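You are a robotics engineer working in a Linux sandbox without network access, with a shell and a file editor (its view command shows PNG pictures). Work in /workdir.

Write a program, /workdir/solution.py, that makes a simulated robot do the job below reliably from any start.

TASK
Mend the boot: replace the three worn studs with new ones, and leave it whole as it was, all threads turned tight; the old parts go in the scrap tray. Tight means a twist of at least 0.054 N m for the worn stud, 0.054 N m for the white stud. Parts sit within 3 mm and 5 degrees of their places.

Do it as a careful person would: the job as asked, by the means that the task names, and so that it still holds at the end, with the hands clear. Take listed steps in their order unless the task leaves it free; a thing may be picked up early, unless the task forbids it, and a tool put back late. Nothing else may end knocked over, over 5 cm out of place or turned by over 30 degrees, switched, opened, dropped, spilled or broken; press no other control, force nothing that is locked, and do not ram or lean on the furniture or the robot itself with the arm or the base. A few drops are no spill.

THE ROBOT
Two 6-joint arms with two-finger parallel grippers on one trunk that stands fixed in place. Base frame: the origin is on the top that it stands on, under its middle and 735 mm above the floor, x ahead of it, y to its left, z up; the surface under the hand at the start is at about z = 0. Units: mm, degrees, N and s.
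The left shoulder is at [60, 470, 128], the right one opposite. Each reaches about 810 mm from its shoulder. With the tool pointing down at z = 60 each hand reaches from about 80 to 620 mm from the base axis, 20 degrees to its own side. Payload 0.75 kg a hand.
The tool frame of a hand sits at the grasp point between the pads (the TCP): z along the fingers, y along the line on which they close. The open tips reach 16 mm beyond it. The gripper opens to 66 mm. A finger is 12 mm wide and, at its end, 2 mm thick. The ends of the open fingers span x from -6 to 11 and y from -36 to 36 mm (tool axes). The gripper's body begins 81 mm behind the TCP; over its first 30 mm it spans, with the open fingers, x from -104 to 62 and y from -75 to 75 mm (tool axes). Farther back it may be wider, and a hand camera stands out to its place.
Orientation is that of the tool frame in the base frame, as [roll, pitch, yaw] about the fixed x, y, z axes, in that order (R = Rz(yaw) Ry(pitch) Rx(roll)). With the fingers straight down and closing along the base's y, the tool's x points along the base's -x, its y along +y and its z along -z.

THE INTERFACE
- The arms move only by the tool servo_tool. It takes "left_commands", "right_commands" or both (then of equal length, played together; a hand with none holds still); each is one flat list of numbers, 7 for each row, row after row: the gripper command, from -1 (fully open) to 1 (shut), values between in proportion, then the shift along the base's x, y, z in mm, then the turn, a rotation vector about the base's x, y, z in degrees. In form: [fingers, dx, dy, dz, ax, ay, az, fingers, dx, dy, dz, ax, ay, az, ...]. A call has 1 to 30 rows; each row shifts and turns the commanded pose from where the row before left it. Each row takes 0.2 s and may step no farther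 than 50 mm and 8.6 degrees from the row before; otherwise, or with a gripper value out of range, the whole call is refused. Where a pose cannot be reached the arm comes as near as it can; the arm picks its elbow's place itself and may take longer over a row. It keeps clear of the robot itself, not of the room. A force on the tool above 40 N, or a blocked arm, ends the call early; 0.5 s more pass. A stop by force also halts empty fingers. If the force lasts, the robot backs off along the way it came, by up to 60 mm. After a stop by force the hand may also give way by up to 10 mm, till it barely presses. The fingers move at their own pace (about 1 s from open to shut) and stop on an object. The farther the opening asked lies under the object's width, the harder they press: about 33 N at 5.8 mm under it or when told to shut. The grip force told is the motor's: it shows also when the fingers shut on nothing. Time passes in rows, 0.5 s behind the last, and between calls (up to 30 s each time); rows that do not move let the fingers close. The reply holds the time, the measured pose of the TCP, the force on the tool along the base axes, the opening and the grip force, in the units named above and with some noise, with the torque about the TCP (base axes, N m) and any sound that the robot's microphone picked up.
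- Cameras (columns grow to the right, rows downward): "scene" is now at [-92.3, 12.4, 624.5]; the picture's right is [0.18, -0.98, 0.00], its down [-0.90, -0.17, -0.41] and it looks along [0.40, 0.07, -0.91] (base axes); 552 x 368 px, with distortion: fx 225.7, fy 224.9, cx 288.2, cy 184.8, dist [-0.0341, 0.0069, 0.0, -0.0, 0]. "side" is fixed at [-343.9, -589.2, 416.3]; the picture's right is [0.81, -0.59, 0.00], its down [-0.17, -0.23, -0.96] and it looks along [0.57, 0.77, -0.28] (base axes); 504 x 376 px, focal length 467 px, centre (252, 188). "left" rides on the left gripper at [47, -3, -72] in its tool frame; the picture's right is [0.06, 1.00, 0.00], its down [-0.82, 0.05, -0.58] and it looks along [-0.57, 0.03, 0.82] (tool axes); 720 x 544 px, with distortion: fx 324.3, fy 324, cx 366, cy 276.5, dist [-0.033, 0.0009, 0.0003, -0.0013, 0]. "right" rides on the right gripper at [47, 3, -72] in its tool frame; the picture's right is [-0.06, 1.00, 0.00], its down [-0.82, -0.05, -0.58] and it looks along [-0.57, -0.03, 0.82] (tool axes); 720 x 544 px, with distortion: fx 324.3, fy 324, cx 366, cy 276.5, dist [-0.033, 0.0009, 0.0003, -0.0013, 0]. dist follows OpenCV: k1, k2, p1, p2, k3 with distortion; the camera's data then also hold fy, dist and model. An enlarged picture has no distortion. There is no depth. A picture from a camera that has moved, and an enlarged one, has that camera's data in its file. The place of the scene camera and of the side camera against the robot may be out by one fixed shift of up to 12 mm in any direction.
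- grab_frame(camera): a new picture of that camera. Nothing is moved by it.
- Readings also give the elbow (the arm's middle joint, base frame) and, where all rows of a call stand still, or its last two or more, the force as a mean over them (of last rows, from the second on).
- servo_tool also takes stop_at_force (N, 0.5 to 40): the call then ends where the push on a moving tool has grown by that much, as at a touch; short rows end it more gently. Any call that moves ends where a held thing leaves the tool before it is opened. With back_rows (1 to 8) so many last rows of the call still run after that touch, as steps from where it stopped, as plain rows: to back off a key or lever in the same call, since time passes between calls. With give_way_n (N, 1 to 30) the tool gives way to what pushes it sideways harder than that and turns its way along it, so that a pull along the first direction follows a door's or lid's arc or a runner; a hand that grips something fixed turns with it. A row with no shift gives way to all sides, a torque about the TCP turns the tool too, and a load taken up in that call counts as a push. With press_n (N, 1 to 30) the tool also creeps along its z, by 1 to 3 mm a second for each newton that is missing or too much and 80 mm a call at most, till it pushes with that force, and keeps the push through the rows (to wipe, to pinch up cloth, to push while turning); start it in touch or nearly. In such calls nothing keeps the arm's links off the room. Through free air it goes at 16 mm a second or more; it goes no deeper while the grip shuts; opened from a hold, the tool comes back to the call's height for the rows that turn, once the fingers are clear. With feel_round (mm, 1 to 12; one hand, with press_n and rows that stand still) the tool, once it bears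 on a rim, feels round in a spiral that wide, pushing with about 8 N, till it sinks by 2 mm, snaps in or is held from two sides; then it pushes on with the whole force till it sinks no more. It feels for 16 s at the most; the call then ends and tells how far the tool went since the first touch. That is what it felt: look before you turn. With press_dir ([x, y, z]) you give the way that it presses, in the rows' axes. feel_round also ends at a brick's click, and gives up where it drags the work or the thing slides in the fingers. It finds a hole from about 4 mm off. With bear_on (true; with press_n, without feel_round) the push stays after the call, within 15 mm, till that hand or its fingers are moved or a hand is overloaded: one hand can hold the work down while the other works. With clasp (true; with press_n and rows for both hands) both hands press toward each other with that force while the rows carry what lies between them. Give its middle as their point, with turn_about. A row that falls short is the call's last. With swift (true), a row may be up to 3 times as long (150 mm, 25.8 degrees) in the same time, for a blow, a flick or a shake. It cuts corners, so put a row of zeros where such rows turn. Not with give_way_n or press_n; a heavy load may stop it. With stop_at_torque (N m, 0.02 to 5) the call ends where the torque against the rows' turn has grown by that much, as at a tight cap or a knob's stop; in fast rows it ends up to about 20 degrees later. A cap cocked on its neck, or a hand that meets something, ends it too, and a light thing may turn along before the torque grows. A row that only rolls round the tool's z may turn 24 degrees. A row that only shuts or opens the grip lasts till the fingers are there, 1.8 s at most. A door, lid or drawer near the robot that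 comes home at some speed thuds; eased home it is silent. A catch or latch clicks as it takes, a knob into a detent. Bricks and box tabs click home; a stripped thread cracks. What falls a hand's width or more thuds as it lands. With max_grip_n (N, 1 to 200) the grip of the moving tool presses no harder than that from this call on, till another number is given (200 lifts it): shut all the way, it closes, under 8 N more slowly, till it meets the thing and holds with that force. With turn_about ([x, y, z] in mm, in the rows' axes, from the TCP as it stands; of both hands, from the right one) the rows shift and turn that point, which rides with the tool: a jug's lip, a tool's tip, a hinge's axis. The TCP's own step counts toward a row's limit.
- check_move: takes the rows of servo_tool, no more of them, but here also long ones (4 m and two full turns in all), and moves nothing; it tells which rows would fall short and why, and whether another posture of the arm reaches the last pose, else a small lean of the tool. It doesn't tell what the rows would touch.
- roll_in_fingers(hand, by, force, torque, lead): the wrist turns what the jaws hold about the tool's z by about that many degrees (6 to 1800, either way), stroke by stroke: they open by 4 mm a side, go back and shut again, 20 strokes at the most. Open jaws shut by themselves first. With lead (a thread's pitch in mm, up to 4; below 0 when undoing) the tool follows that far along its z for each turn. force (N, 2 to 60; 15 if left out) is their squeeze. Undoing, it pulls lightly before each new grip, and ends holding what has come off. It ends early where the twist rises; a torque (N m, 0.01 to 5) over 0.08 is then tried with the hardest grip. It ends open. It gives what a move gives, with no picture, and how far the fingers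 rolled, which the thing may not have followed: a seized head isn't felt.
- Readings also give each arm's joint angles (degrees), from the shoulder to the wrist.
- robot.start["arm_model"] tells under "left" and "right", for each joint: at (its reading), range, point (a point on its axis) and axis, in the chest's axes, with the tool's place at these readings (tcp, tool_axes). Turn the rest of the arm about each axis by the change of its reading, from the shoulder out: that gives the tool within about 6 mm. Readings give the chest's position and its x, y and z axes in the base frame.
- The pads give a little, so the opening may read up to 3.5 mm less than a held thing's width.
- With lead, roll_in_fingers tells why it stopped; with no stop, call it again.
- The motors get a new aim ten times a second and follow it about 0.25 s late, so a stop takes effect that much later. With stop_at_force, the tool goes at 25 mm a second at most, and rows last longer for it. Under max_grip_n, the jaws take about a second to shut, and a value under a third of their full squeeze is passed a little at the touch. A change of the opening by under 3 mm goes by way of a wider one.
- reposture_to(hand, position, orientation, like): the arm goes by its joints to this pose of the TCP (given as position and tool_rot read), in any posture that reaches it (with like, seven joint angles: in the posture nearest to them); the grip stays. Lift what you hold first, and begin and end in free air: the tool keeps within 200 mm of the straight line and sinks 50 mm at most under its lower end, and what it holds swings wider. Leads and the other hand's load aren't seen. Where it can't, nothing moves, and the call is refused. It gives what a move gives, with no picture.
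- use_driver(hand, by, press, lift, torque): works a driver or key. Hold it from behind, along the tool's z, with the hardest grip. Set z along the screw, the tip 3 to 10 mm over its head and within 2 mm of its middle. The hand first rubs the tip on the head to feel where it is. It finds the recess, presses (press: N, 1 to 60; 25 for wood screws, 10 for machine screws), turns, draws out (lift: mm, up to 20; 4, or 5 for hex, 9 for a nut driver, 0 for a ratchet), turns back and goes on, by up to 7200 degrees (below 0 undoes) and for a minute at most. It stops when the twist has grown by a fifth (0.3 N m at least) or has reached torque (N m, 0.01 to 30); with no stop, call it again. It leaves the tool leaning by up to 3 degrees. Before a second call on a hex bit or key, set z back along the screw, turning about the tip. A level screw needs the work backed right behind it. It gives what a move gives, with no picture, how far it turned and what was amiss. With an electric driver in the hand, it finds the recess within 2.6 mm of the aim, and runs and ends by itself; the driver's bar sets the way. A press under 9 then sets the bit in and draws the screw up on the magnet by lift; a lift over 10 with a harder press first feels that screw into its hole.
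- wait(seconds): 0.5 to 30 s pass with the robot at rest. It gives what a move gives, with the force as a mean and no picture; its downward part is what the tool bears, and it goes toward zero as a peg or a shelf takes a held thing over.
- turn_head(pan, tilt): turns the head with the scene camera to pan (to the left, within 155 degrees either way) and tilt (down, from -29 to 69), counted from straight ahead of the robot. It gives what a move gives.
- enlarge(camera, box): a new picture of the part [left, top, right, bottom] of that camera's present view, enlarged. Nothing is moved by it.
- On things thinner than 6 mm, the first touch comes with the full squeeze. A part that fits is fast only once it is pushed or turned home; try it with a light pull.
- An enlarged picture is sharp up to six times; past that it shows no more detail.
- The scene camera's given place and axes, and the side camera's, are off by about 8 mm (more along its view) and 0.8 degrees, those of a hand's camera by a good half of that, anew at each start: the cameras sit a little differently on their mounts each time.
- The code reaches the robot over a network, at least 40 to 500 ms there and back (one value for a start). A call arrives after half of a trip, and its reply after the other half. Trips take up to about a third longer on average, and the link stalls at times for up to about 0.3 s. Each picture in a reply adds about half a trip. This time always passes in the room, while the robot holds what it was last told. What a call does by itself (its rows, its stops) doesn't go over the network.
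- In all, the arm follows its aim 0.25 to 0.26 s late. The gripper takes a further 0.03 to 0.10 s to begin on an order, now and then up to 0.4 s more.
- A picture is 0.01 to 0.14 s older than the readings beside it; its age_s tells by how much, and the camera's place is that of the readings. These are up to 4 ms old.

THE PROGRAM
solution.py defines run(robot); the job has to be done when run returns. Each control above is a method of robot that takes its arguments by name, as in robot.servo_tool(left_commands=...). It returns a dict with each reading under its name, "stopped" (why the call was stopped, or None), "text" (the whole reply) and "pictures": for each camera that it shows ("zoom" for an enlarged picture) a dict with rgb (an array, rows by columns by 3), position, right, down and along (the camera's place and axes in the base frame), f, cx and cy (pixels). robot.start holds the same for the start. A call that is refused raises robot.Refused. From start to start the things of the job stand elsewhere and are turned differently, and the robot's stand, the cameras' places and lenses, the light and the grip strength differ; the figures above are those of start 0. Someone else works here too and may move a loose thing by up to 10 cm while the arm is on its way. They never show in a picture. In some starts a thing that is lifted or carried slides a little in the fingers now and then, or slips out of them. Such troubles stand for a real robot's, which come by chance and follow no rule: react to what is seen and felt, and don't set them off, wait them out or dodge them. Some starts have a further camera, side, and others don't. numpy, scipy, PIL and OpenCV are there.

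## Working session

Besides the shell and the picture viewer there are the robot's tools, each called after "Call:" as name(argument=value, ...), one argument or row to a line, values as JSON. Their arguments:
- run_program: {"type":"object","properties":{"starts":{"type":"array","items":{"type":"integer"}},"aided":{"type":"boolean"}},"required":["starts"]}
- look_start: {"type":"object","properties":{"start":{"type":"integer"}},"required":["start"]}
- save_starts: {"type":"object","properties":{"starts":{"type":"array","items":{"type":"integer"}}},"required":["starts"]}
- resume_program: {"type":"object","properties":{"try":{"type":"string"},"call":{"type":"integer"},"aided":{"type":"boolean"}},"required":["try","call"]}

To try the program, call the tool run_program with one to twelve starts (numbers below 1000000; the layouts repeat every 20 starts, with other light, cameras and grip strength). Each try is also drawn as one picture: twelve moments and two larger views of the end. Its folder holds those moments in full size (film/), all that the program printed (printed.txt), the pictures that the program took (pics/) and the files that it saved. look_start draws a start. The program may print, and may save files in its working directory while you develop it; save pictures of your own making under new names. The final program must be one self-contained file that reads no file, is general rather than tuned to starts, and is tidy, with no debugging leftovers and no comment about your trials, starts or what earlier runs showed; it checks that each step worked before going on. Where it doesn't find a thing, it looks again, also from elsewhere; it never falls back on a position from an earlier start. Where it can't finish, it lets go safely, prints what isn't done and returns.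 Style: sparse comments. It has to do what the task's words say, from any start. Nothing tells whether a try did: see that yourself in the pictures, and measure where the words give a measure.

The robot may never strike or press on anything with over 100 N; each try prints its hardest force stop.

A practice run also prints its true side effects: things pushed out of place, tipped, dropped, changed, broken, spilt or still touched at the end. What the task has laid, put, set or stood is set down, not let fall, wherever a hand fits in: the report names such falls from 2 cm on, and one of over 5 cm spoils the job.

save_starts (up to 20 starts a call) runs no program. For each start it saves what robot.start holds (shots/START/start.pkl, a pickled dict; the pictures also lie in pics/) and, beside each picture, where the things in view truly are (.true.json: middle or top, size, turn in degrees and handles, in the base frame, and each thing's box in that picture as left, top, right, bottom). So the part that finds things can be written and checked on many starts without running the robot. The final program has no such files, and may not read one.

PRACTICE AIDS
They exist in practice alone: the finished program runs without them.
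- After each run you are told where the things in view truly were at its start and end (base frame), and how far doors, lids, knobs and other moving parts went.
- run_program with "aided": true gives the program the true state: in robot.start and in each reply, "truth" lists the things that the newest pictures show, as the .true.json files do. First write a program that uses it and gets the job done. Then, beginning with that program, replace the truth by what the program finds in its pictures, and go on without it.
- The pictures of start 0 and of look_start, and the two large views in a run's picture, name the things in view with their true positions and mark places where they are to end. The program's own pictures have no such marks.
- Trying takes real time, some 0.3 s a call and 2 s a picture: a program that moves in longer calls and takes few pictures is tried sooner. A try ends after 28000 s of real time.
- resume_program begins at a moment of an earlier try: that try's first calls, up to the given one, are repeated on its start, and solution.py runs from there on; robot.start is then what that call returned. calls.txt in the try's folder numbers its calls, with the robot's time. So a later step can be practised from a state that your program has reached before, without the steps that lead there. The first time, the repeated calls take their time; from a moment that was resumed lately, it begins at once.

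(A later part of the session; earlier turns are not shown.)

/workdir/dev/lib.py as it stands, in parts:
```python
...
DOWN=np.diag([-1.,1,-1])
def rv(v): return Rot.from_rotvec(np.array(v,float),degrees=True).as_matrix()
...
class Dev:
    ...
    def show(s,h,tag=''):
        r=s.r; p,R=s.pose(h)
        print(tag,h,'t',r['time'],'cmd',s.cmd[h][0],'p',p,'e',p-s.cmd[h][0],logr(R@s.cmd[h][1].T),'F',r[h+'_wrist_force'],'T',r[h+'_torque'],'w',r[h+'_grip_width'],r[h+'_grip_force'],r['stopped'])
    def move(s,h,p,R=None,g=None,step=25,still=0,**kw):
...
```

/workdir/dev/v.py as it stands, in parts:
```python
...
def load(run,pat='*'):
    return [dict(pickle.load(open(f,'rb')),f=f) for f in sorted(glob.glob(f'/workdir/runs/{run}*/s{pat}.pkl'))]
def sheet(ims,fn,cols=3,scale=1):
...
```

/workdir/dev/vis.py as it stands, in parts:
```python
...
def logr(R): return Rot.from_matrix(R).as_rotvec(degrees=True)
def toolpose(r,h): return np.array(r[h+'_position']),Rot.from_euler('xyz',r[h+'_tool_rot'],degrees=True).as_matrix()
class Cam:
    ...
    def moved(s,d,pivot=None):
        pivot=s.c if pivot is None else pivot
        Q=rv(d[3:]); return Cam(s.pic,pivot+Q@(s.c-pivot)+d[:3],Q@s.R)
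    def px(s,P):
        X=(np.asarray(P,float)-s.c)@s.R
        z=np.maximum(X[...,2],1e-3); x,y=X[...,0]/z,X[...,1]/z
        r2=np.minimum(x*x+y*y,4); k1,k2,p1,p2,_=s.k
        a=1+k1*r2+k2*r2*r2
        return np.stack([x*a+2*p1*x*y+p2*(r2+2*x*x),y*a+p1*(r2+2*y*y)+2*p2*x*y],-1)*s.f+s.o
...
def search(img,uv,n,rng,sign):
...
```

View /workdir/pics/a.png

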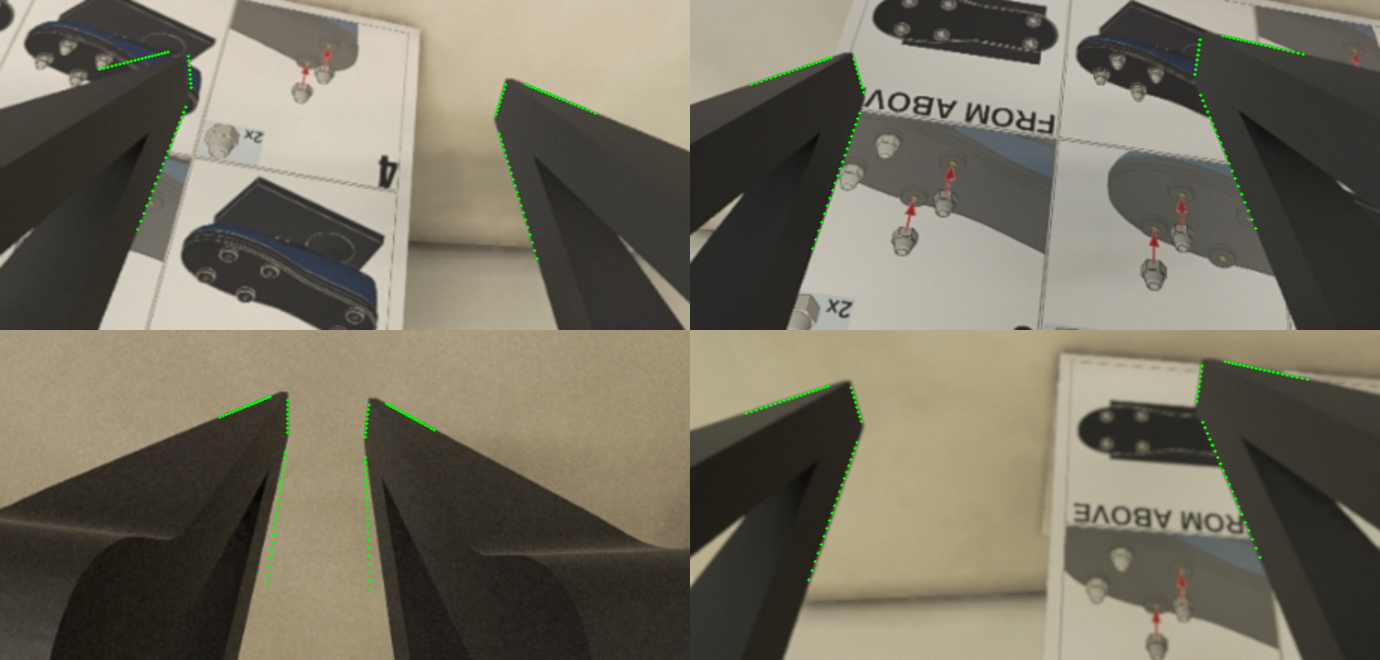

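```bash
cd /workdir/dev; cat > fing.py <<'EOF'
from vis import *; from v import *
from scipy.optimize import least_squares
import sys
def fpts(g,w):
    xa,xb,t,s2,s3x,s3y,s2y,gap=g
    P=[];T=[];S=[]
    for s in(-1,1):
        A=np.array([xa,0,16]);B=np.array([xb,0,16]);A2=np.array([xa,t,16])
        for a,b,n,sg in((A,B,8,1),(B,B+np.array([-s2,s2y,-1])*45,20,1),(A2,A2+np.array([s3x,s3y,-1])*28,20,-1)):
            u=np.linspace(.12,.88,n)[:,None]; p=a+(b-a)*u+[0,w/2+gap,0]
            P.append(p*[1,s,1]); T.append(np.tile((b-a)/np.linalg.norm(b-a)*[1,s,1],(n,1))); S+= [sg*s]*n
    return np.vstack(P),np.vstack(T),np.array(S)
def toolcam(pic,r,h):
    p,R=toolpose(r,h); c=Cam(pic); return Cam(pic,R.T@(c.c-p),R.T@c.R)
def normals(cam,P,T,S):
    uv=cam.px(P); t=cam.px(P+T*.1)-uv; t/=np.linalg.norm(t,axis=1)[:,None]
    return uv,np.c_[-t[:,1],t[:,0]]*S[:,None]
if __name__=='__main__':
    D=[]
    for s in load('005')[:10]:
        if s['r'][s['hand']+'_grip_width']>10: D.append(((2,s['hand']),s['pic'],s['r'],s['hand']))
    keys=sorted(set(d[0] for d in D)); M={k:np.zeros(6) for k in keys}
    cams=[toolcam(*d[1:]) for d in D]
    G=[cv2.GaussianBlur(d[1]['rgb'].astype(np.float32).mean(2),(0,0),.7) for d in D]
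    g=np.array([7.4,-2.2,2.2,.164,.234,.35,0.03,0])
    for it,rng in enumerate([30,20,10,6,4,3,2,2]):
        C=[]
        for d,c,im in zip(D,cams,G):
            P,T,S=fpts(g,d[2][d[3]+'_grip_width']); cam=c.moved(M[d[0]])
            uv,n=normals(cam,P,T,S); o,st=search(im,uv,n,rng,1); C.append((uv+n*o[:,None],n,(st>5)*1.))
        def res(x):
            out=[]
            for d,c,(m,n,w) in zip(D,cams,C):
                k=keys.index(d[0]); P,_,_=fpts(x[:8],d[2][d[3]+'_grip_width'])
                out.append(((c.moved(x[8+6*k:14+6*k]).px(P)-m)*n).sum(1)*w)
            return np.r_[np.concatenate(out),(x[8:].reshape(-1,6)/[3,3,3,.3,.3,.3]).ravel()*.5]
        x=least_squares(res,np.r_[g,np.concatenate([M[k] for k in keys])],loss='soft_l1',f_scale=max(.5,rng/5)).x
        g=x[:8]; M={k:x[8+6*i:14+6*i] for i,k in enumerate(keys)}
        print(rng,np.round(g,3).tolist(),np.median(abs(res(x))),np.percentile(abs(res(x)),90))
    print(M)
    pickle.dump((g,M),open('fing.pkl','wb'))
    ims=[]
    for j in (0,7):
        d=D[j]; im=d[1]['rgb'].copy(); P,T,S=fpts(g,d[2][d[3]+'_grip_width']); uv=cams[j].moved(M[d[0]]).px(P)
        im=cv2.resize(im[180:400,140:600],None,fx=1.5,fy=1.5)
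        for u in uv: cv2.circle(im,tuple(np.int32(((u-[140,180])*1.5+.25)*16)),16,(0,255,0),-1,cv2.LINE_AA,4)
        ims.append(im)
    sheet(ims,'a.png',2)
EOF
time python3 fing.py
```

```text
30 [7.991, -2.015, 1.237, 0.309, 0.209, 0.442, 0.082, -0.164] 0.40697183491313665 0.8646049689956299
20 [8.017, -2.098, 1.108, 0.356, 0.202, 0.452, 0.101, -0.114] 0.4109460000892098 0.8837983165234142
10 [8.05, -2.079, 1.072, 0.359, 0.201, 0.453, 0.102, -0.114] 0.41511494554092493 0.8800941425951615
6 [8.044, -2.085, 1.05, 0.359, 0.202, 0.452, 0.101, -0.112] 0.4144487658614059 0.8763137181996368
4 [8.038, -2.095, 1.016, 0.359, 0.202, 0.451, 0.101, -0.109] 0.403557491634277 0.8819434476857275
3 [8.033, -2.102, 0.987, 0.359, 0.203, 0.45, 0.101, -0.107] 0.38604375292133647 0.897364393397716
2 [8.029, -2.106, 0.979, 0.359, 0.204, 0.448, 0.101, -0.106] 0.37956009057056356 0.9044383098578419
2 [8.028, -2.107, 0.982, 0.359, 0.204, 0.447, 0.101, -0.106] 0.3795862971197578 0.9045909520244729
{(2, 'left'): array([ 2.28, -0.17,  0.4 , -0.87,  0.22, -1.  ]), (2, 'right'): array([-2.28, -0.84,  7.34,  0.82, -0.14,  0.5 ])}
real	0m3.202s
user	0m3.824s
sys	0m0.168s
```

View /workdir/pics/a.png

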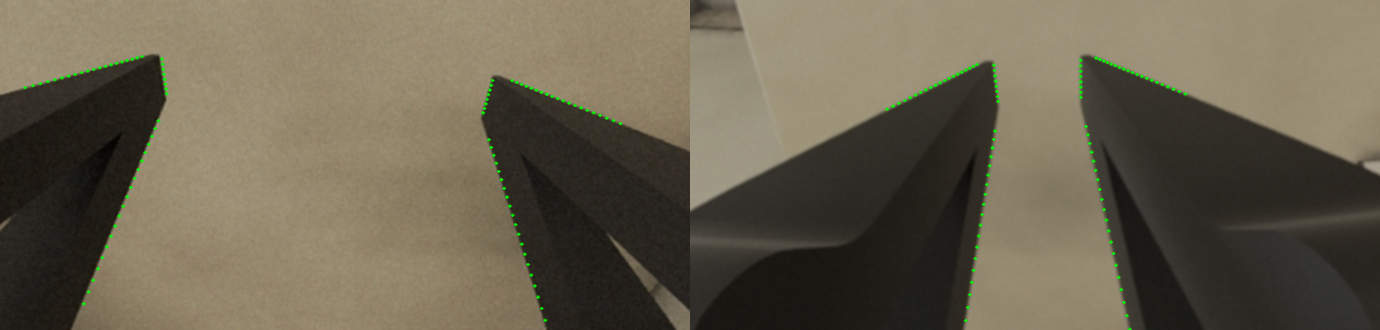

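```bash
cd /workdir/dev; cat > boot.py <<'EOF'
from vis import *; from v import *
from scipy.optimize import least_squares
XY=np.array([(-23,-90),(29,-90),(-29,-32),(29,-32),(-21.5,98),(21.5,98)],float)
KIND=['worn','new','new','worn','worn','new']
# af, hex top, new r0, new r1, new h, worn r0, worn r1, worn h
GEO=np.array([16,9,6.6,4.6,17.3,7,6.4,12.])
def ring(r,z,n,a0=0):
    a=np.radians(a0)+np.arange(n)*2*np.pi/n; return np.c_[r*np.cos(a),r*np.sin(a),np.full(n,z)]
def parts(kind,yaw,g=GEO):
    R=g[0]/np.sqrt(3); r0,r1,h=g[2:5] if kind=='new' else g[5:8]
    return [np.r_[ring(R,0,6,yaw),ring(R,g[1],6,yaw)],np.r_[ring(r0,g[1],16),ring(r1,h,16)]]
def inside(poly,uv,m=0):
    e=np.roll(poly,-1,0)-poly; n=np.c_[e[:,1],-e[:,0]]/np.maximum(np.linalg.norm(e,axis=1),1e-6)[:,None]
    return (((uv[:,None]-poly)*n).sum(2)<m).all(1)
def hull(uv):
    return cv2.convexHull(uv.astype(np.float32),returnPoints=False).ravel()
def outline(cam,V,step=2.5):
    """samples (part, i, j, u), normal on the silhouette of convex parts"""
    U=[cam.px(v) for v in V]; H=[hull(u) for u in U]; out=[];N=[]
    for k,(u,h) in enumerate(zip(U,H)):
        a,b=u[h],u[np.roll(h,-1)]; L=np.linalg.norm(b-a,axis=1); cs=np.r_[0,np.cumsum(L)]
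        s=np.arange(step/2,cs[-1],step); e=np.searchsorted(cs,s)-1; t=(s-cs[e])/L[e]
        p=a[e]+(b-a)[e]*t[:,None]; n=np.c_[(b-a)[e,1],-(b-a)[e,0]]/L[e,None]
        ok=np.ones(len(s),bool)
        for m in range(len(V)):
            if m!=k: ok&=~inside(U[m][H[m]],p,.5)
        out.append(np.c_[np.full(len(s),k),h[e],np.roll(h,-1)[e],t][ok]); N.append(n[ok])
    return np.vstack(out),np.vstack(N)
def pts(V,S):
    P=np.zeros((len(S),3))
    for k,v in enumerate(V):
        m=S[:,0]==k; t=S[m,3:4]; P[m]=v[S[m,1].astype(int)]*(1-t)+v[S[m,2].astype(int)]*t
    return P
def feat(rgb):
    f=rgb.astype(np.float32); return cv2.GaussianBlur(np.sqrt(f[...,0]+1.5*np.maximum(f[...,0]-f[...,2],0))*10,(0,0),.7)
def fingermask(s):
    from fing import toolcam
    cam=toolcam(s['pic'],s['r'],s['hand']); w=s['r'][s['hand']+'_grip_width']/2
    m=np.zeros(s['pic']['rgb'].shape[:2],np.uint8)
    for sg in(-1,1):
        V=np.array([(12,w-4,19),(-6,w-4,19),(-25,w,-45),(30,w+35,-45),(25,w+40,-30),(30,w,-45)])*[1,sg,1]
        u=cam.px(V); cv2.fillConvexPoly(m,np.int32(np.clip(u[hull(u)],-5000,5000)),1)
    return m
def visible(uv,mask):
    h,w=mask.shape; ok=(uv[:,0]>4)&(uv[:,0]<w-5)&(uv[:,1]>4)&(uv[:,1]<h-5)
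    q=np.int32(np.clip(uv,0,[w-1,h-1])); return ok&(mask[q[:,1],q[:,0]]==0)
def model(b,xy=XY,g=GEO):
    return [[v+[b[0]+x,b[1]+y,134] for v in parts(k,0,g)] for (x,y),k in zip(xy,KIND)]
def samples(cam,M):
    S=[outline(cam,V) for V in M]
    return S,np.vstack([pts(V,s[0]) for V,s in zip(M,S)]),np.vstack([s[1] for s in S])
def coarse(cam,M,F,mask,piv):
    B=cv2.GaussianBlur(F,(0,0),2.5); gx,gy=cv2.Sobel(B,-1,1,0)/8,cv2.Sobel(B,-1,0,1)/8
    mag=np.hypot(gx,gy)+1.; gx=gx/mag*(1-mask); gy=gy/mag*(1-mask); h,w=F.shape
    k=max(1,cam.f[0]/324); sh=np.stack(np.meshgrid(*[np.arange(-90,91,3)*k]*2),-1).reshape(-1,2)
    best=(-1e9,)
    for roll in range(-10,11,2):
      for dz in(-8,0,8):
        c=cam.moved(np.r_[0,0,dz,0,0,roll],piv); _,P,N=samples(c,M); uv=c.px(P)[::3]; N=N[::3]
        q=np.int32(uv[None]+sh[:,None]); ok=(q[...,0]>=0)&(q[...,0]<w)&(q[...,1]>=0)&(q[...,1]<h); q=np.clip(q,0,[w-1,h-1])
        sc=-((gx[q[...,1],q[...,0]]*N[:,0]+gy[q[...,1],q[...,0]]*N[:,1])*ok).mean(1); i=sc.argmax()
        if sc[i]>best[0]: best=(sc[i],c,P[::3],uv+sh[i])
    _,c,P,uv=best
    x=least_squares(lambda d:np.r_[(c.moved(d,piv).px(P)-uv).ravel()*.1,d/[10,10,10,4,4,4]],np.zeros(6)).x
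    return c.moved(x,piv),best[0]
def refine(cam,M,F,mask,piv,rngs=(10,6,4,3,2,2)):
    k=max(1,cam.f[0]/324)
    for rng in rngs:
        _,P,N=samples(cam,M); uv=cam.px(P); o,st=search(F,uv,N,rng*k,-1); w=visible(uv,mask)*np.clip(st/6,0,1); m=uv+N*o[:,None]
        x=least_squares(lambda d:np.r_[((cam.moved(d,piv).px(P)-m)*N).sum(1)*w,d/[10,10,10,4,4,4]],np.zeros(6),loss='cauchy',f_scale=k*max(.5,rng/4)).x
        cam=cam.moved(x,piv)
    return cam,np.median(abs(o[w>.5])),(w>.5).sum()
def draw(rgb,uv,z=1):
    im=cv2.resize(rgb,None,fx=z,fy=z,interpolation=cv2.INTER_CUBIC)
    for u in uv:
        if abs(u).max()<3000: cv2.circle(im,tuple(np.int32(((u+.5)*z-.5)*16)),8,(0,255,0),-1,cv2.LINE_AA,4)
    return im
if __name__=='__main__':
    S=load('004')+load('005')[10:]; out=[];ims=[]
    for s in S:
        b=[t['centre'] for t in s['truth'] if t['name']=='boot stand'][0]; M=model(b)
        cam=Cam(s['pic']); F=feat(s['pic']['rgb']); mask=fingermask(s); p,R=toolpose(s['r'],s['hand'])
        if 'z.' in s['f']: c=Cam(s['pic'],c.c,c.R); sc=0
        else: c,sc=coarse(cam,M,F,mask,p)
        c,e,n=refine(c,M,F,mask,p); Q=c.R@cam.R.T
        print(s['f'].split('/')[-1],round(sc,2),round(e,2),n,'dp',c.c+Q@(p-cam.c)-p,'dr',logr(Q))
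        out.append((s,b,c.c,c.R)); im=draw(s['pic']['rgb'],c.px(samples(c,M)[1])); im[mask>0]//=2; ims.append(im)
    pickle.dump(out,open('poses.pkl','wb')); sheet(ims,'a.png',5,.45)
EOF
time python3 boot.py
```

```text
s00_left0.pkl 0.6 0.3 252 dp [-6.32 -1.88 -2.31] dr [-1.85  1.33  3.16]
s01_left1.pkl 0.44 0.33 220 dp [-6.85 -1.93 -2.74] dr [-1.61  1.16  3.54]
s02_left1z.pkl 0 0.36 316 dp [-8.13 -0.61 -3.73] dr [-2.86 -0.06  3.52]
s03_left2.pkl 0.48 0.35 236 dp [-6.88 -5.04 -3.03] dr [-1.74  0.14  3.5 ]
s04_left3.pkl 0.26 0.35 169 dp [-7.09  0.29 -3.81] dr [-1.03 -0.51  3.74]
s05_left4.pkl 0.23 0.33 167 dp [-3.36  2.38 -3.24] dr [-1.65  0.73  3.85]
s06_left5.pkl 0.54 0.37 263 dp [-3.79 -7.   -2.71] dr [-1.5   0.67  3.45]
s07_left6.pkl 0.5 0.45 201 dp [-5.07 -2.03  0.55] dr [-0.73  2.04  3.64]
s08_left6z.pkl 0 0.57 241 dp [-21.61 -10.62  11.34] dr [ 5.15 -8.35  4.62]
s09_left7.pkl 0.18 0.5 61 dp [-2.35 -1.17 -8.91] dr [-1.56  5.75 -8.95]
s10_right0.pkl 0.54 0.27 247 dp [-7.25  0.31 -1.49] dr [3.18 3.35 2.52]
s11_right1.pkl 0.34 0.28 174 dp [-8.33  1.35 -1.29] dr [3.59 3.45 1.15]
s12_right1z.pkl 0 0.56 330 dp [-8.34  1.48 -1.17] dr [3.47 3.46 1.13]
s13_right2.pkl 0.36 0.36 140 dp [-8.79  1.63 -1.23] dr [3.24 3.48 1.05]
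s14_right3.pkl 0.15 0.33 201 dp [-8.4   2.67 -1.55] dr [2.25 3.16 1.03]
s15_right4.pkl 0.05 0.36 198 dp [-7.17  1.57 -1.15] dr [2.85 4.26 1.1 ]
s16_right5.pkl 0.53 0.27 211 dp [-9.52  1.43 -1.27] dr [3.25 3.15 0.9 ]
s17_right6.pkl 0.48 0.36 241 dp [-4.99  0.38  4.7 ] dr [4.76 3.71 1.52]
s18_right6z.pkl 0 0.47 366 dp [-3.8  -0.02  3.54] dr [5.12 4.47 1.66]
s19_right7.pkl 0.22 0.2 105 dp [-7.64  1.45 -2.76] dr [2.9  3.36 0.93]
s10_side.pkl 0.47 0.33 144 dp [  2.7    1.44 -15.4 ] dr [-3.91 -4.26  4.63]
s11_sidez.pkl 0 0.43 379 dp [  2.99   2.1  -15.33] dr [-4.14 -3.94  4.91]
real	0m20.475s
user	0m19.068s
sys	0m1.718s
```

View /workdir/pics/a.png

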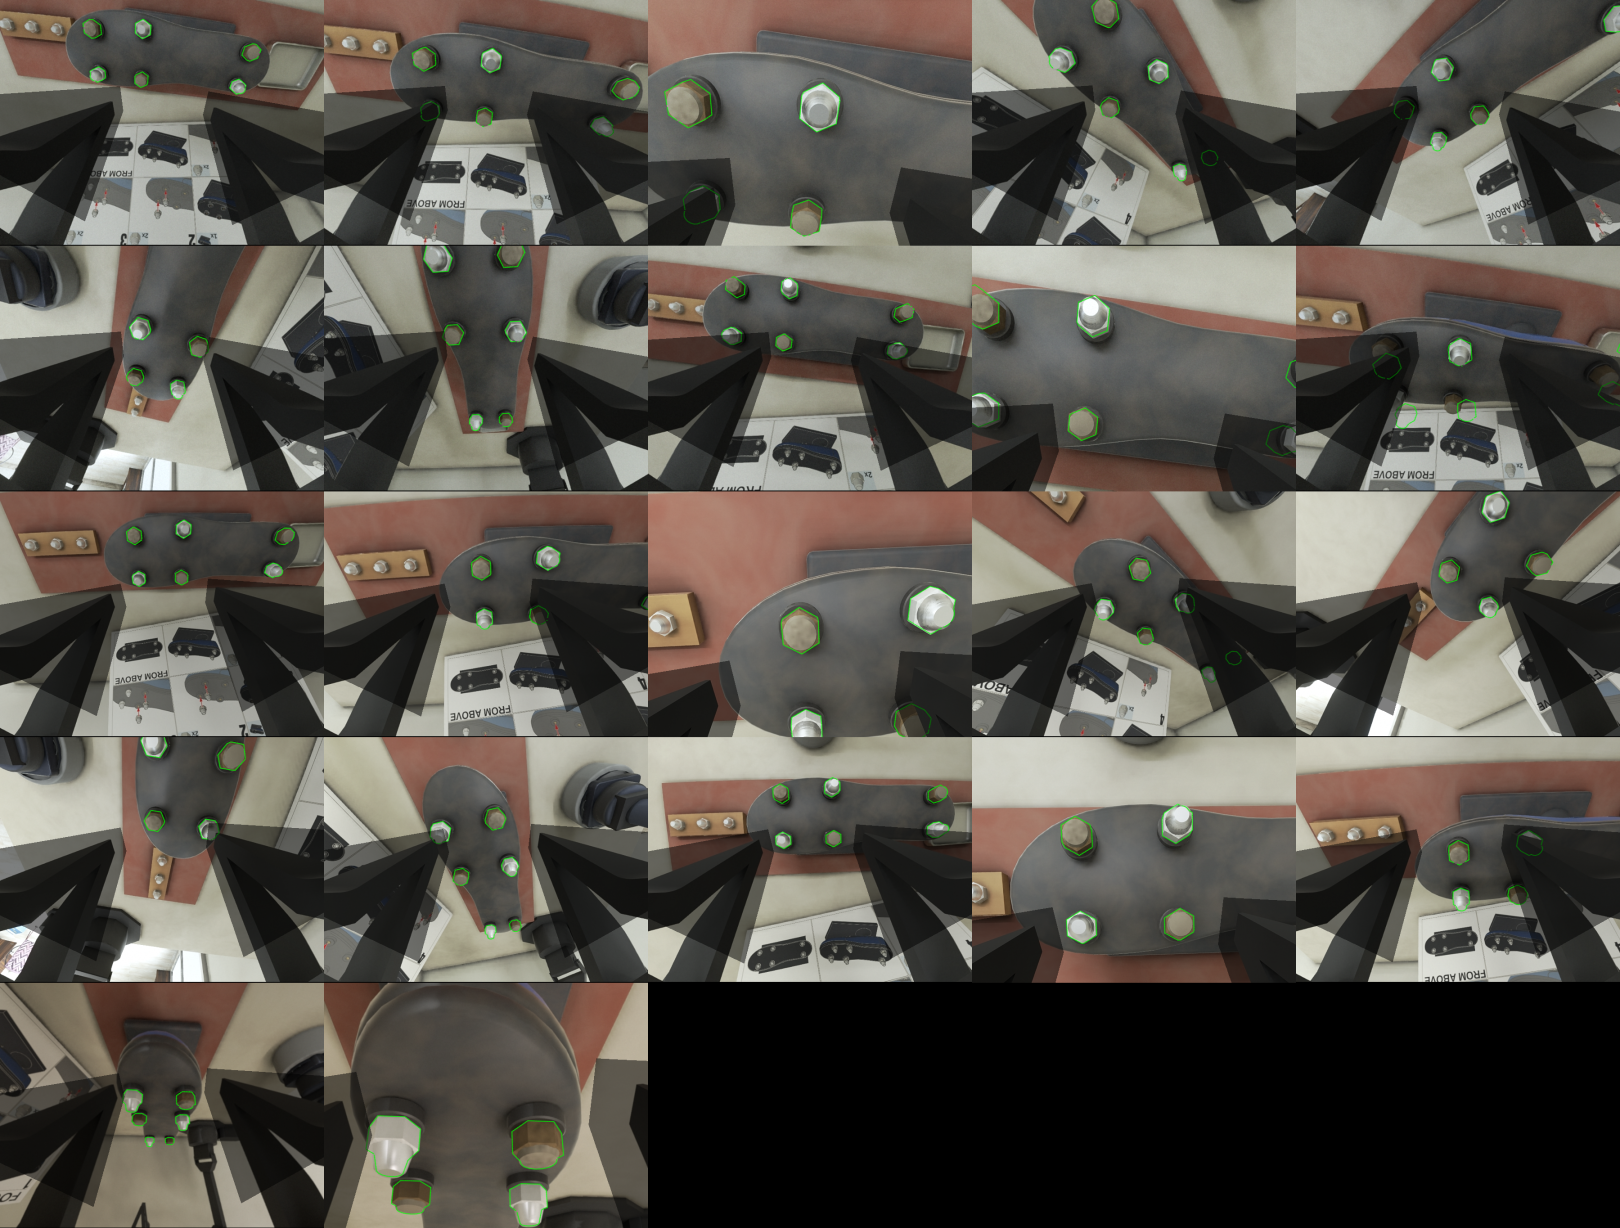

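```bash
cd /workdir/dev; cat > ba.py <<'EOF'
from boot import *
import fing
FG=pickle.load(open('fing.pkl','rb'))[0]
def mount(s,g=FG):
    c=fing.toolcam(s['pic'],s['r'],s['hand']); im=cv2.GaussianBlur(s['pic']['rgb'].astype(np.float32)[...,0],(0,0),.7)
    P,T,S=fing.fpts(g,s['r'][s['hand']+'_grip_width']); x=np.zeros(6)
    for rng in (25,15,8,4,3,2):
        uv,n=fing.normals(c.moved(x),P,T,S); o,st=search(im,uv,n,rng,1); m=uv+n*o[:,None]; w=st>5
        x=least_squares(lambda d:np.r_[((c.moved(d).px(P)-m)*n).sum(1)*w,d/[3,3,3,.1,.1,.1]],x,loss='soft_l1',f_scale=max(.5,rng/5)).x
    return x,np.median(abs(o))
def fmask(s,x):
    cam=fing.toolcam(s['pic'],s['r'],s['hand']).moved(x); w=s['r'][s['hand']+'_grip_width']/2
    m=np.zeros(s['pic']['rgb'].shape[:2],np.uint8)
    for sg in(-1,1):
        V=(np.array([(8,0,16),(-2,0,16),(-24,6,-45),(-24,80,-45),(15,80,-18),(15,16,-18),(8,1.2,16)])+[0,w,0])*[1,sg,1]
        cv2.fillPoly(m,[np.int32(np.clip(cam.px(V),-5000,5000))],1)
    k=int(9*cam.f[0]/324)|1
    return cv2.dilate(m,np.ones((k,k),np.uint8))
if __name__=='__main__':
    D=pickle.load(open('poses.pkl','rb'))
    MX={}
    for j in (0,10): MX[(1,D[j][0]['hand'])],e=mount(D[j][0]); print(MX,e)
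    MX[(2,'right')],e=mount(load('005')[5]); print(MX,e)
    D=[(s,b,Cam(s['pic'],c,R),feat(s['pic']['rgb']),fmask(s,MX[(1 if '004' in s['f'] else 2,s['hand'])])) for j,(s,b,c,R) in enumerate(D) if j not in (8,9)]
    xy=XY.copy(); g=GEO.copy()
    for it in range(5):
        C=[]
        for s,b,c,F,mask in D:
            k=c.f[0]/324; S,P,N=samples(c,model(b,xy,g)); uv=c.px(P); o,st=search(F,uv,N,2.5*k,-1); C.append(([q[0] for q in S],uv+N*o[:,None],N,visible(uv,mask)*np.clip(st/6,0,1)/np.sqrt(k)))
        def one(j,xy,g,d):
            s,b,c,F,mask=D[j]; S,m,N,w=C[j]; P=np.vstack([pts(V,q) for V,q in zip(model(b,xy,g),S)])
            return ((c.moved(d).px(P)-m)*N).sum(1)*w
        x0=np.r_[xy.ravel(),g]; H=np.zeros((20+6*len(D),)*2); rhs=np.zeros(len(H)); allr=[]
        for j in range(len(D)):
            f=lambda x:one(j,x[:12].reshape(6,2),x[12:20],x[20:]); x=np.r_[x0,np.zeros(6)]; r=f(x)
            J=np.array([(f(x+e*1e-3)-r)/1e-3 for e in np.eye(26)]).T; W=1/(1+(r/.5)**2); ix=np.r_[0:20,20+6*j:26+6*j]
            H[np.ix_(ix,ix)]+=J.T@(J*W[:,None]); rhs[ix]-=J.T@(W*r); allr+=list(r[r!=0])
        pr=np.r_[np.full(12,30.),np.full(8,.1),np.full(6*len(D),.01)]; H+=np.diag(pr); rhs[:12]-=30*(xy-XY).ravel()
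        dx=np.linalg.solve(H,rhs); xy=xy+dx[:12].reshape(6,2); g=g+dx[12:20]
        D=[(s,b,c.moved(dx[20+6*j:26+6*j]),F,mask) for j,(s,b,c,F,mask) in enumerate(D)]
        print(np.median(np.abs(allr)),xy.ravel(),g)
    for s,b,c,F,mask in D:
        h=s['hand']; p,R=toolpose(s['r'],h); t=fing.toolcam(s['pic'],s['r'],h).moved(MX[(1 if '004' in s['f'] else 2,h)])
        Rt=c.R@t.R.T; pt=c.c-Rt@t.c
        print(s['f'].split('/')[-1],'dp',pt-p,'dr',logr(Rt@R.T))
    ims=[]
    for j in (2,len(D)-1):
        s,b,c,F,mask=D[j]; im=draw(s['pic']['rgb'],c.px(samples(c,model(b,xy,g))[1])); im[mask>0]//=2; ims.append(im)
    sheet(ims,'a.png',2)
EOF
time python3 ba.py
```

```text
{(1, 'left'): array([ 3.81,  0.16,  3.14,  0.01, -0.02, -0.26])} 0.08933697960476497
{(1, 'left'): array([ 3.81,  0.16,  3.14,  0.01, -0.02, -0.26]), (1, 'right'): array([-1.27,  1.68,  4.75,  0.08, -0.03,  0.43])} 0.18335068893257117
{(1, 'left'): array([ 3.81,  0.16,  3.14,  0.01, -0.02, -0.26]), (1, 'right'): array([-1.27,  1.68,  4.75,  0.08, -0.03,  0.43]), (2, 'right'): array([-2.48, -1.31,  7.3 ,  0.56, -0.02,  0.32])} 0.2296034438836087
0.32341030381718394 [-22.98 -89.97  28.94 -90.05 -28.89 -31.96  29.07 -32.04 -21.56  98.06  21.42  97.96] [16.29  8.76  7.94  4.34 17.8   7.2   6.72 11.72]
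0.18271013945439785 [-22.99 -89.96  28.94 -90.08 -28.87 -31.93  29.09 -32.05 -21.57  98.07  21.4   97.94] [16.39  8.65  8.22  4.27 17.97  7.62  6.81 11.65]
0.14083260192289754 [-23.   -89.96  28.95 -90.08 -28.87 -31.92  29.1  -32.04 -21.58  98.06  21.4   97.94] [16.42  8.62  8.31  4.29 17.98  7.65  6.84 11.62]
0.1357462895642185 [-23.   -89.95  28.95 -90.08 -28.87 -31.92  29.1  -32.05 -21.58  98.07  21.4   97.94] [16.42  8.6   8.35  4.31 17.98  7.7   6.84 11.62]
0.13306532847124403 [-22.99 -89.95  28.95 -90.08 -28.87 -31.93  29.1  -32.05 -21.58  98.07  21.4   97.94] [16.42  8.6   8.36  4.33 17.96  7.73  6.84 11.62]
s00_left0.pkl dp [-2.23 -2.02  0.6 ] dr [-1.8   1.5   2.94]
s01_left1.pkl dp [-2.96 -1.74  0.38] dr [-1.69  1.34  3.26]
s02_left1z.pkl dp [-2.99 -1.7   0.35] dr [-1.71  1.29  3.27]
s03_left2.pkl dp [-3.23 -2.44  0.33] dr [-1.72  1.06  3.22]
s04_left3.pkl dp [-2.92 -1.52  0.22] dr [-1.46  1.11  3.3 ]
s05_left4.pkl dp [-1.89 -1.19  0.43] dr [-1.44  1.36  3.28]
s06_left5.pkl dp [-2.73 -3.03  0.35] dr [-1.62  0.97  3.2 ]
s07_left6.pkl dp [-1.61 -2.32  2.6 ] dr [-0.73  1.11  3.39]
s10_right0.pkl dp [-7.31 -0.73  3.53] dr [3.06 3.83 2.93]
s11_right1.pkl dp [-8.64  0.54  4.03] dr [3.   4.33 1.39]
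s12_right1z.pkl dp [-8.63  0.68  4.06] dr [2.89 4.3  1.38]
s13_right2.pkl dp [-8.09 -0.29  3.89] dr [3.08 4.05 1.37]
s14_right3.pkl dp [-8.71  2.08  3.54] dr [2.76 4.39 1.39]
s15_right4.pkl dp [-8.17  2.19  3.34] dr [3.08 4.38 1.52]
s16_right5.pkl dp [-7.43 -0.46  3.73] dr [3.21 3.89 1.35]
s17_right6.pkl dp [-4.33 -1.04  9.87] dr [4.92 3.34 1.97]
s18_right6z.pkl dp [-4.07 -1.25  9.43] dr [5.08 3.45 1.97]
s19_right7.pkl dp [-8.8   0.4   3.93] dr [2.69 4.48 1.  ]
s10_side.pkl dp [  0.87  -4.33 -10.82] dr [-3.84 -3.82  5.27]
s11_sidez.pkl dp [  0.92  -4.03 -10.45] dr [-4.14 -3.67  5.33]
real	0m3.275s
user	0m3.650s
sys	0m0.130s
```

View /workdir/pics/a.png

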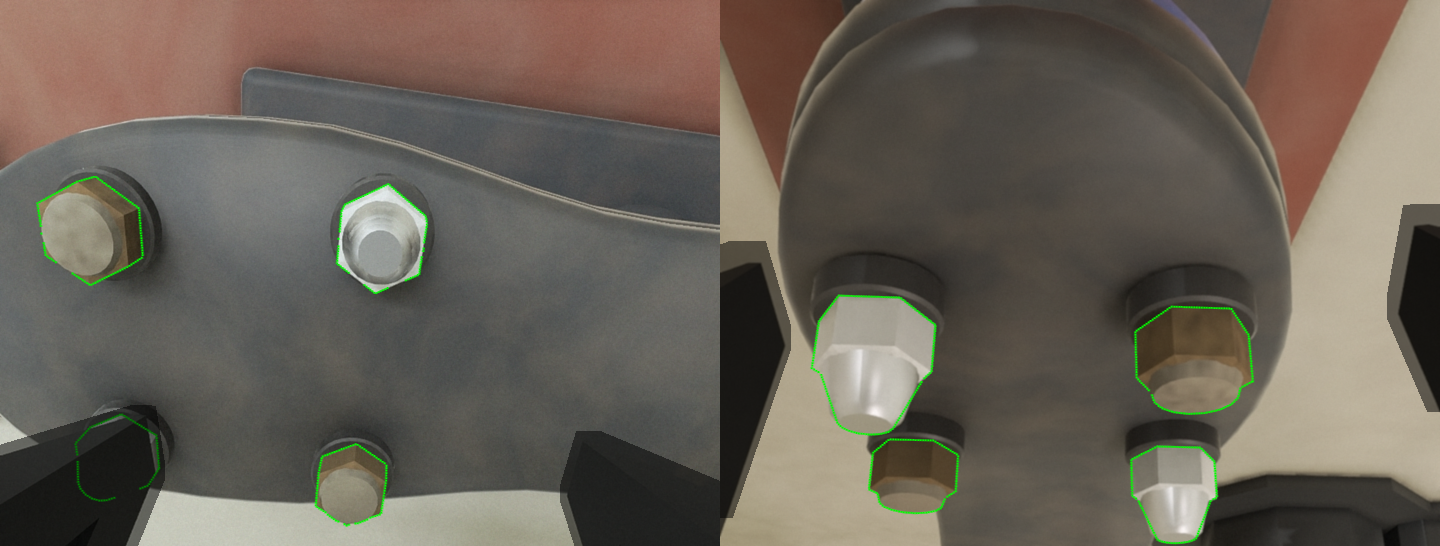

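```bash
cd /workdir; cat > solution.py <<'EOF'
import sys; sys.path.insert(0,'/workdir/dev')
from lib import *
def run(robot):
    d=Dev(robot); rng=np.random.default_rng(0); L=[]
    for h,s in(('left',1),('right',-1)):
        for base in ([230,s*0,230],[200,s*210,230]):
            if h=='left': d.move('right',[250,-300,300],DOWN)
            else: d.move('left',[250,300,300],DOWN)
            R0=rv([0,0,-s*65])@DOWN
            for k in range(22):
                d.move(h,base+rng.normal(size=3)*5,rv(rng.normal(size=3)*1.2)@R0)
                L.append((h,d.cmd[h],{k:v for k,v in d.r.items() if k.startswith(h)}))
    pickle.dump((robot.start['arm_model'],robot.start['chest position'],L),open('log.pkl','wb'))
EOF
```

```text
(no output)
```

Call:
run_program(
  starts=[3,4,5],
)

```text
start 3: the program ran to its end; ended at 116 s after 92 calls; force stops 0; side effects: none; picture: runs/006_start3/film.png
truly, at the start (base frame, mm): white stud middle [197.0, -161.0, 31.0], turned -90.0 degrees; white stud middle [236.0, -48.0, 140.0], turned -90.0 degrees; white stud middle [178.0, 10.0, 140.0], turned -90.0 degrees; white stud middle [197.0, -208.0, 31.0], turned -90.0 degrees; white stud middle [197.0, -255.0, 31.0], turned -90.0 degrees; white stud middle [228.0, 140.0, 140.0], turned -90.0 degrees; worn stud middle [184.0, -48.0, 137.0], turned -90.0 degrees; worn stud middle [236.0, 10.0, 137.0], turned -90.0 degrees; worn stud middle [185.0, 140.0, 137.0], turned -90.0 degrees; scrap tray top [207.0, 287.0, 12.0], turned -87.0 degrees; boot stand middle [207.0, 42.0, 71.0], turned -90.0 degrees; stud leaflet middle [470.0, 40.0, 133.0], turned -97.0 degrees; red work board middle [207.0, 42.0, 4.0], turned -90.0 degrees; stud block middle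 [197.0, -208.0, 16.0], turned -90.0 degrees; scrap tray middle [207.0, 287.0, 19.0], turned -87.0 degrees
truly, at the end (base frame, mm): white stud middle [197.0, -161.0, 31.0], turned -90.0 degrees; white stud middle [236.0, -48.0, 140.0], turned -90.0 degrees; white stud middle [178.0, 10.0, 140.0], turned -90.0 degrees; white stud middle [197.0, -208.0, 31.0], turned -90.0 degrees; white stud middle [197.0, -255.0, 31.0], turned -90.0 degrees; white stud middle [228.0, 140.0, 140.0], turned -90.0 degrees; worn stud middle [184.0, -48.0, 137.0], turned -90.0 degrees; worn stud middle [236.0, 10.0, 137.0], turned -90.0 degrees; worn stud middle [185.0, 140.0, 137.0], turned -90.0 degrees; scrap tray top [207.0, 287.0, 12.0], turned -87.0 degrees; stud block middle [197.0, -208.0, 16.0], turned -90.0 degrees; scrap tray middle [207.0, 287.0, 19.0], turned -87.0 degrees; boot stand middle [207.0, 42.0, 71.0], turned -90.0 degrees; red work board middle [207.0, 42.0, 4.0], turned -90.0 degrees; stud leaflet middle [470.0, 40.0, 133.0], turned -97.0 degrees

start 4: the program ran to its end; ended at 98 s after 92 calls; force stops 0; side effects: none; picture: runs/006_start4/film.png
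truly, at the start (base frame, mm): white stud middle [197.0, -161.0, 31.0], turned -90.0 degrees; white stud middle [236.0, -48.0, 140.0], turned -90.0 degrees; white stud middle [178.0, 10.0, 140.0], turned -90.0 degrees; white stud middle [197.0, -208.0, 31.0], turned -90.0 degrees; white stud middle [197.0, -255.0, 31.0], turned -90.0 degrees; white stud middle [228.0, 140.0, 140.0], turned -90.0 degrees; worn stud middle [184.0, -48.0, 137.0], turned -90.0 degrees; worn stud middle [236.0, 10.0, 137.0], turned -90.0 degrees; worn stud middle [185.0, 140.0, 137.0], turned -90.0 degrees; scrap tray top [207.0, 287.0, 12.0], turned -87.0 degrees; boot stand middle [207.0, 42.0, 71.0], turned -90.0 degrees; stud block middle [197.0, -208.0, 16.0], turned -90.0 degrees; red work board middle [207.0, 42.0, 4.0], turned -90.0 degrees; stud leaflet middle [501.0, 75.0, 133.0], turned -101.0 degrees; scrap tray middle [207.0, 287.0, 19.0], turned -87.0 degrees
truly, at the end (base frame, mm): white stud middle [197.0, -161.0, 31.0], turned -90.0 degrees; white stud middle [236.0, -48.0, 140.0], turned -90.0 degrees; white stud middle [178.0, 10.0, 140.0], turned -90.0 degrees; white stud middle [197.0, -208.0, 31.0], turned -90.0 degrees; white stud middle [197.0, -255.0, 31.0], turned -90.0 degrees; white stud middle [228.0, 140.0, 140.0], turned -90.0 degrees; worn stud middle [184.0, -48.0, 137.0], turned -90.0 degrees; worn stud middle [236.0, 10.0, 137.0], turned -90.0 degrees; worn stud middle [185.0, 140.0, 137.0], turned -90.0 degrees; scrap tray top [207.0, 287.0, 12.0], turned -87.0 degrees; stud block middle [197.0, -208.0, 16.0], turned -90.0 degrees; scrap tray middle [207.0, 287.0, 19.0], turned -87.0 degrees; boot stand middle [207.0, 42.0, 71.0], turned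 -90.0 degrees; red work board middle [207.0, 42.0, 4.0], turned -90.0 degrees; stud leaflet middle [501.0, 75.0, 133.0], turned -101.0 degrees

start 5: the program ran to its end; ended at 83 s after 92 calls; force stops 0; side effects: none; picture: runs/006_start5/film.png
truly, at the start (base frame, mm): white stud middle [197.0, -161.0, 31.0], turned -90.0 degrees; white stud middle [236.0, -48.0, 140.0], turned -90.0 degrees; white stud middle [178.0, 10.0, 140.0], turned -90.0 degrees; white stud middle [197.0, -208.0, 31.0], turned -90.0 degrees; white stud middle [197.0, -255.0, 31.0], turned -90.0 degrees; white stud middle [228.0, 140.0, 140.0], turned -90.0 degrees; worn stud middle [184.0, -48.0, 137.0], turned -90.0 degrees; worn stud middle [236.0, 10.0, 137.0], turned -90.0 degrees; worn stud middle [185.0, 140.0, 137.0], turned -90.0 degrees; scrap tray top [207.0, 287.0, 12.0], turned -87.0 degrees; boot stand middle [207.0, 42.0, 71.0], turned -90.0 degrees; red work board middle [207.0, 42.0, 4.0], turned -90.0 degrees; stud leaflet middle [484.0, -8.0, 133.0], turned -73.0 degrees; stud block middle [197.0, -208.0, 16.0], turned -90.0 degrees; scrap tray middle [207.0, 287.0, 19.0], turned -87.0 degrees
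truly, at the end (base frame, mm): white stud middle [197.0, -161.0, 31.0], turned -90.0 degrees; white stud middle [236.0, -48.0, 140.0], turned -90.0 degrees; white stud middle [178.0, 10.0, 140.0], turned -90.0 degrees; white stud middle [197.0, -208.0, 31.0], turned -90.0 degrees; white stud middle [197.0, -255.0, 31.0], turned -90.0 degrees; white stud middle [228.0, 140.0, 140.0], turned -90.0 degrees; worn stud middle [184.0, -48.0, 137.0], turned -90.0 degrees; worn stud middle [236.0, 10.0, 137.0], turned -90.0 degrees; worn stud middle [185.0, 140.0, 137.0], turned -90.0 degrees; scrap tray top [207.0, 287.0, 12.0], turned -87.0 degrees; stud block middle [197.0, -208.0, 16.0], turned -90.0 degrees; scrap tray middle [207.0, 287.0, 19.0], turned -87.0 degrees; boot stand middle [207.0, 42.0, 71.0], turned -90.0 degrees; red work board middle [207.0, 42.0, 4.0], turned -90.0 degrees; stud leaflet middle [484.0, -8.0, 133.0], turned -73.0 degrees
```

```bash
ls /workdir/runs
```

```text
002_start1
003_start0
004_start1
005_start2
006_start3
006_start4
006_start5
```

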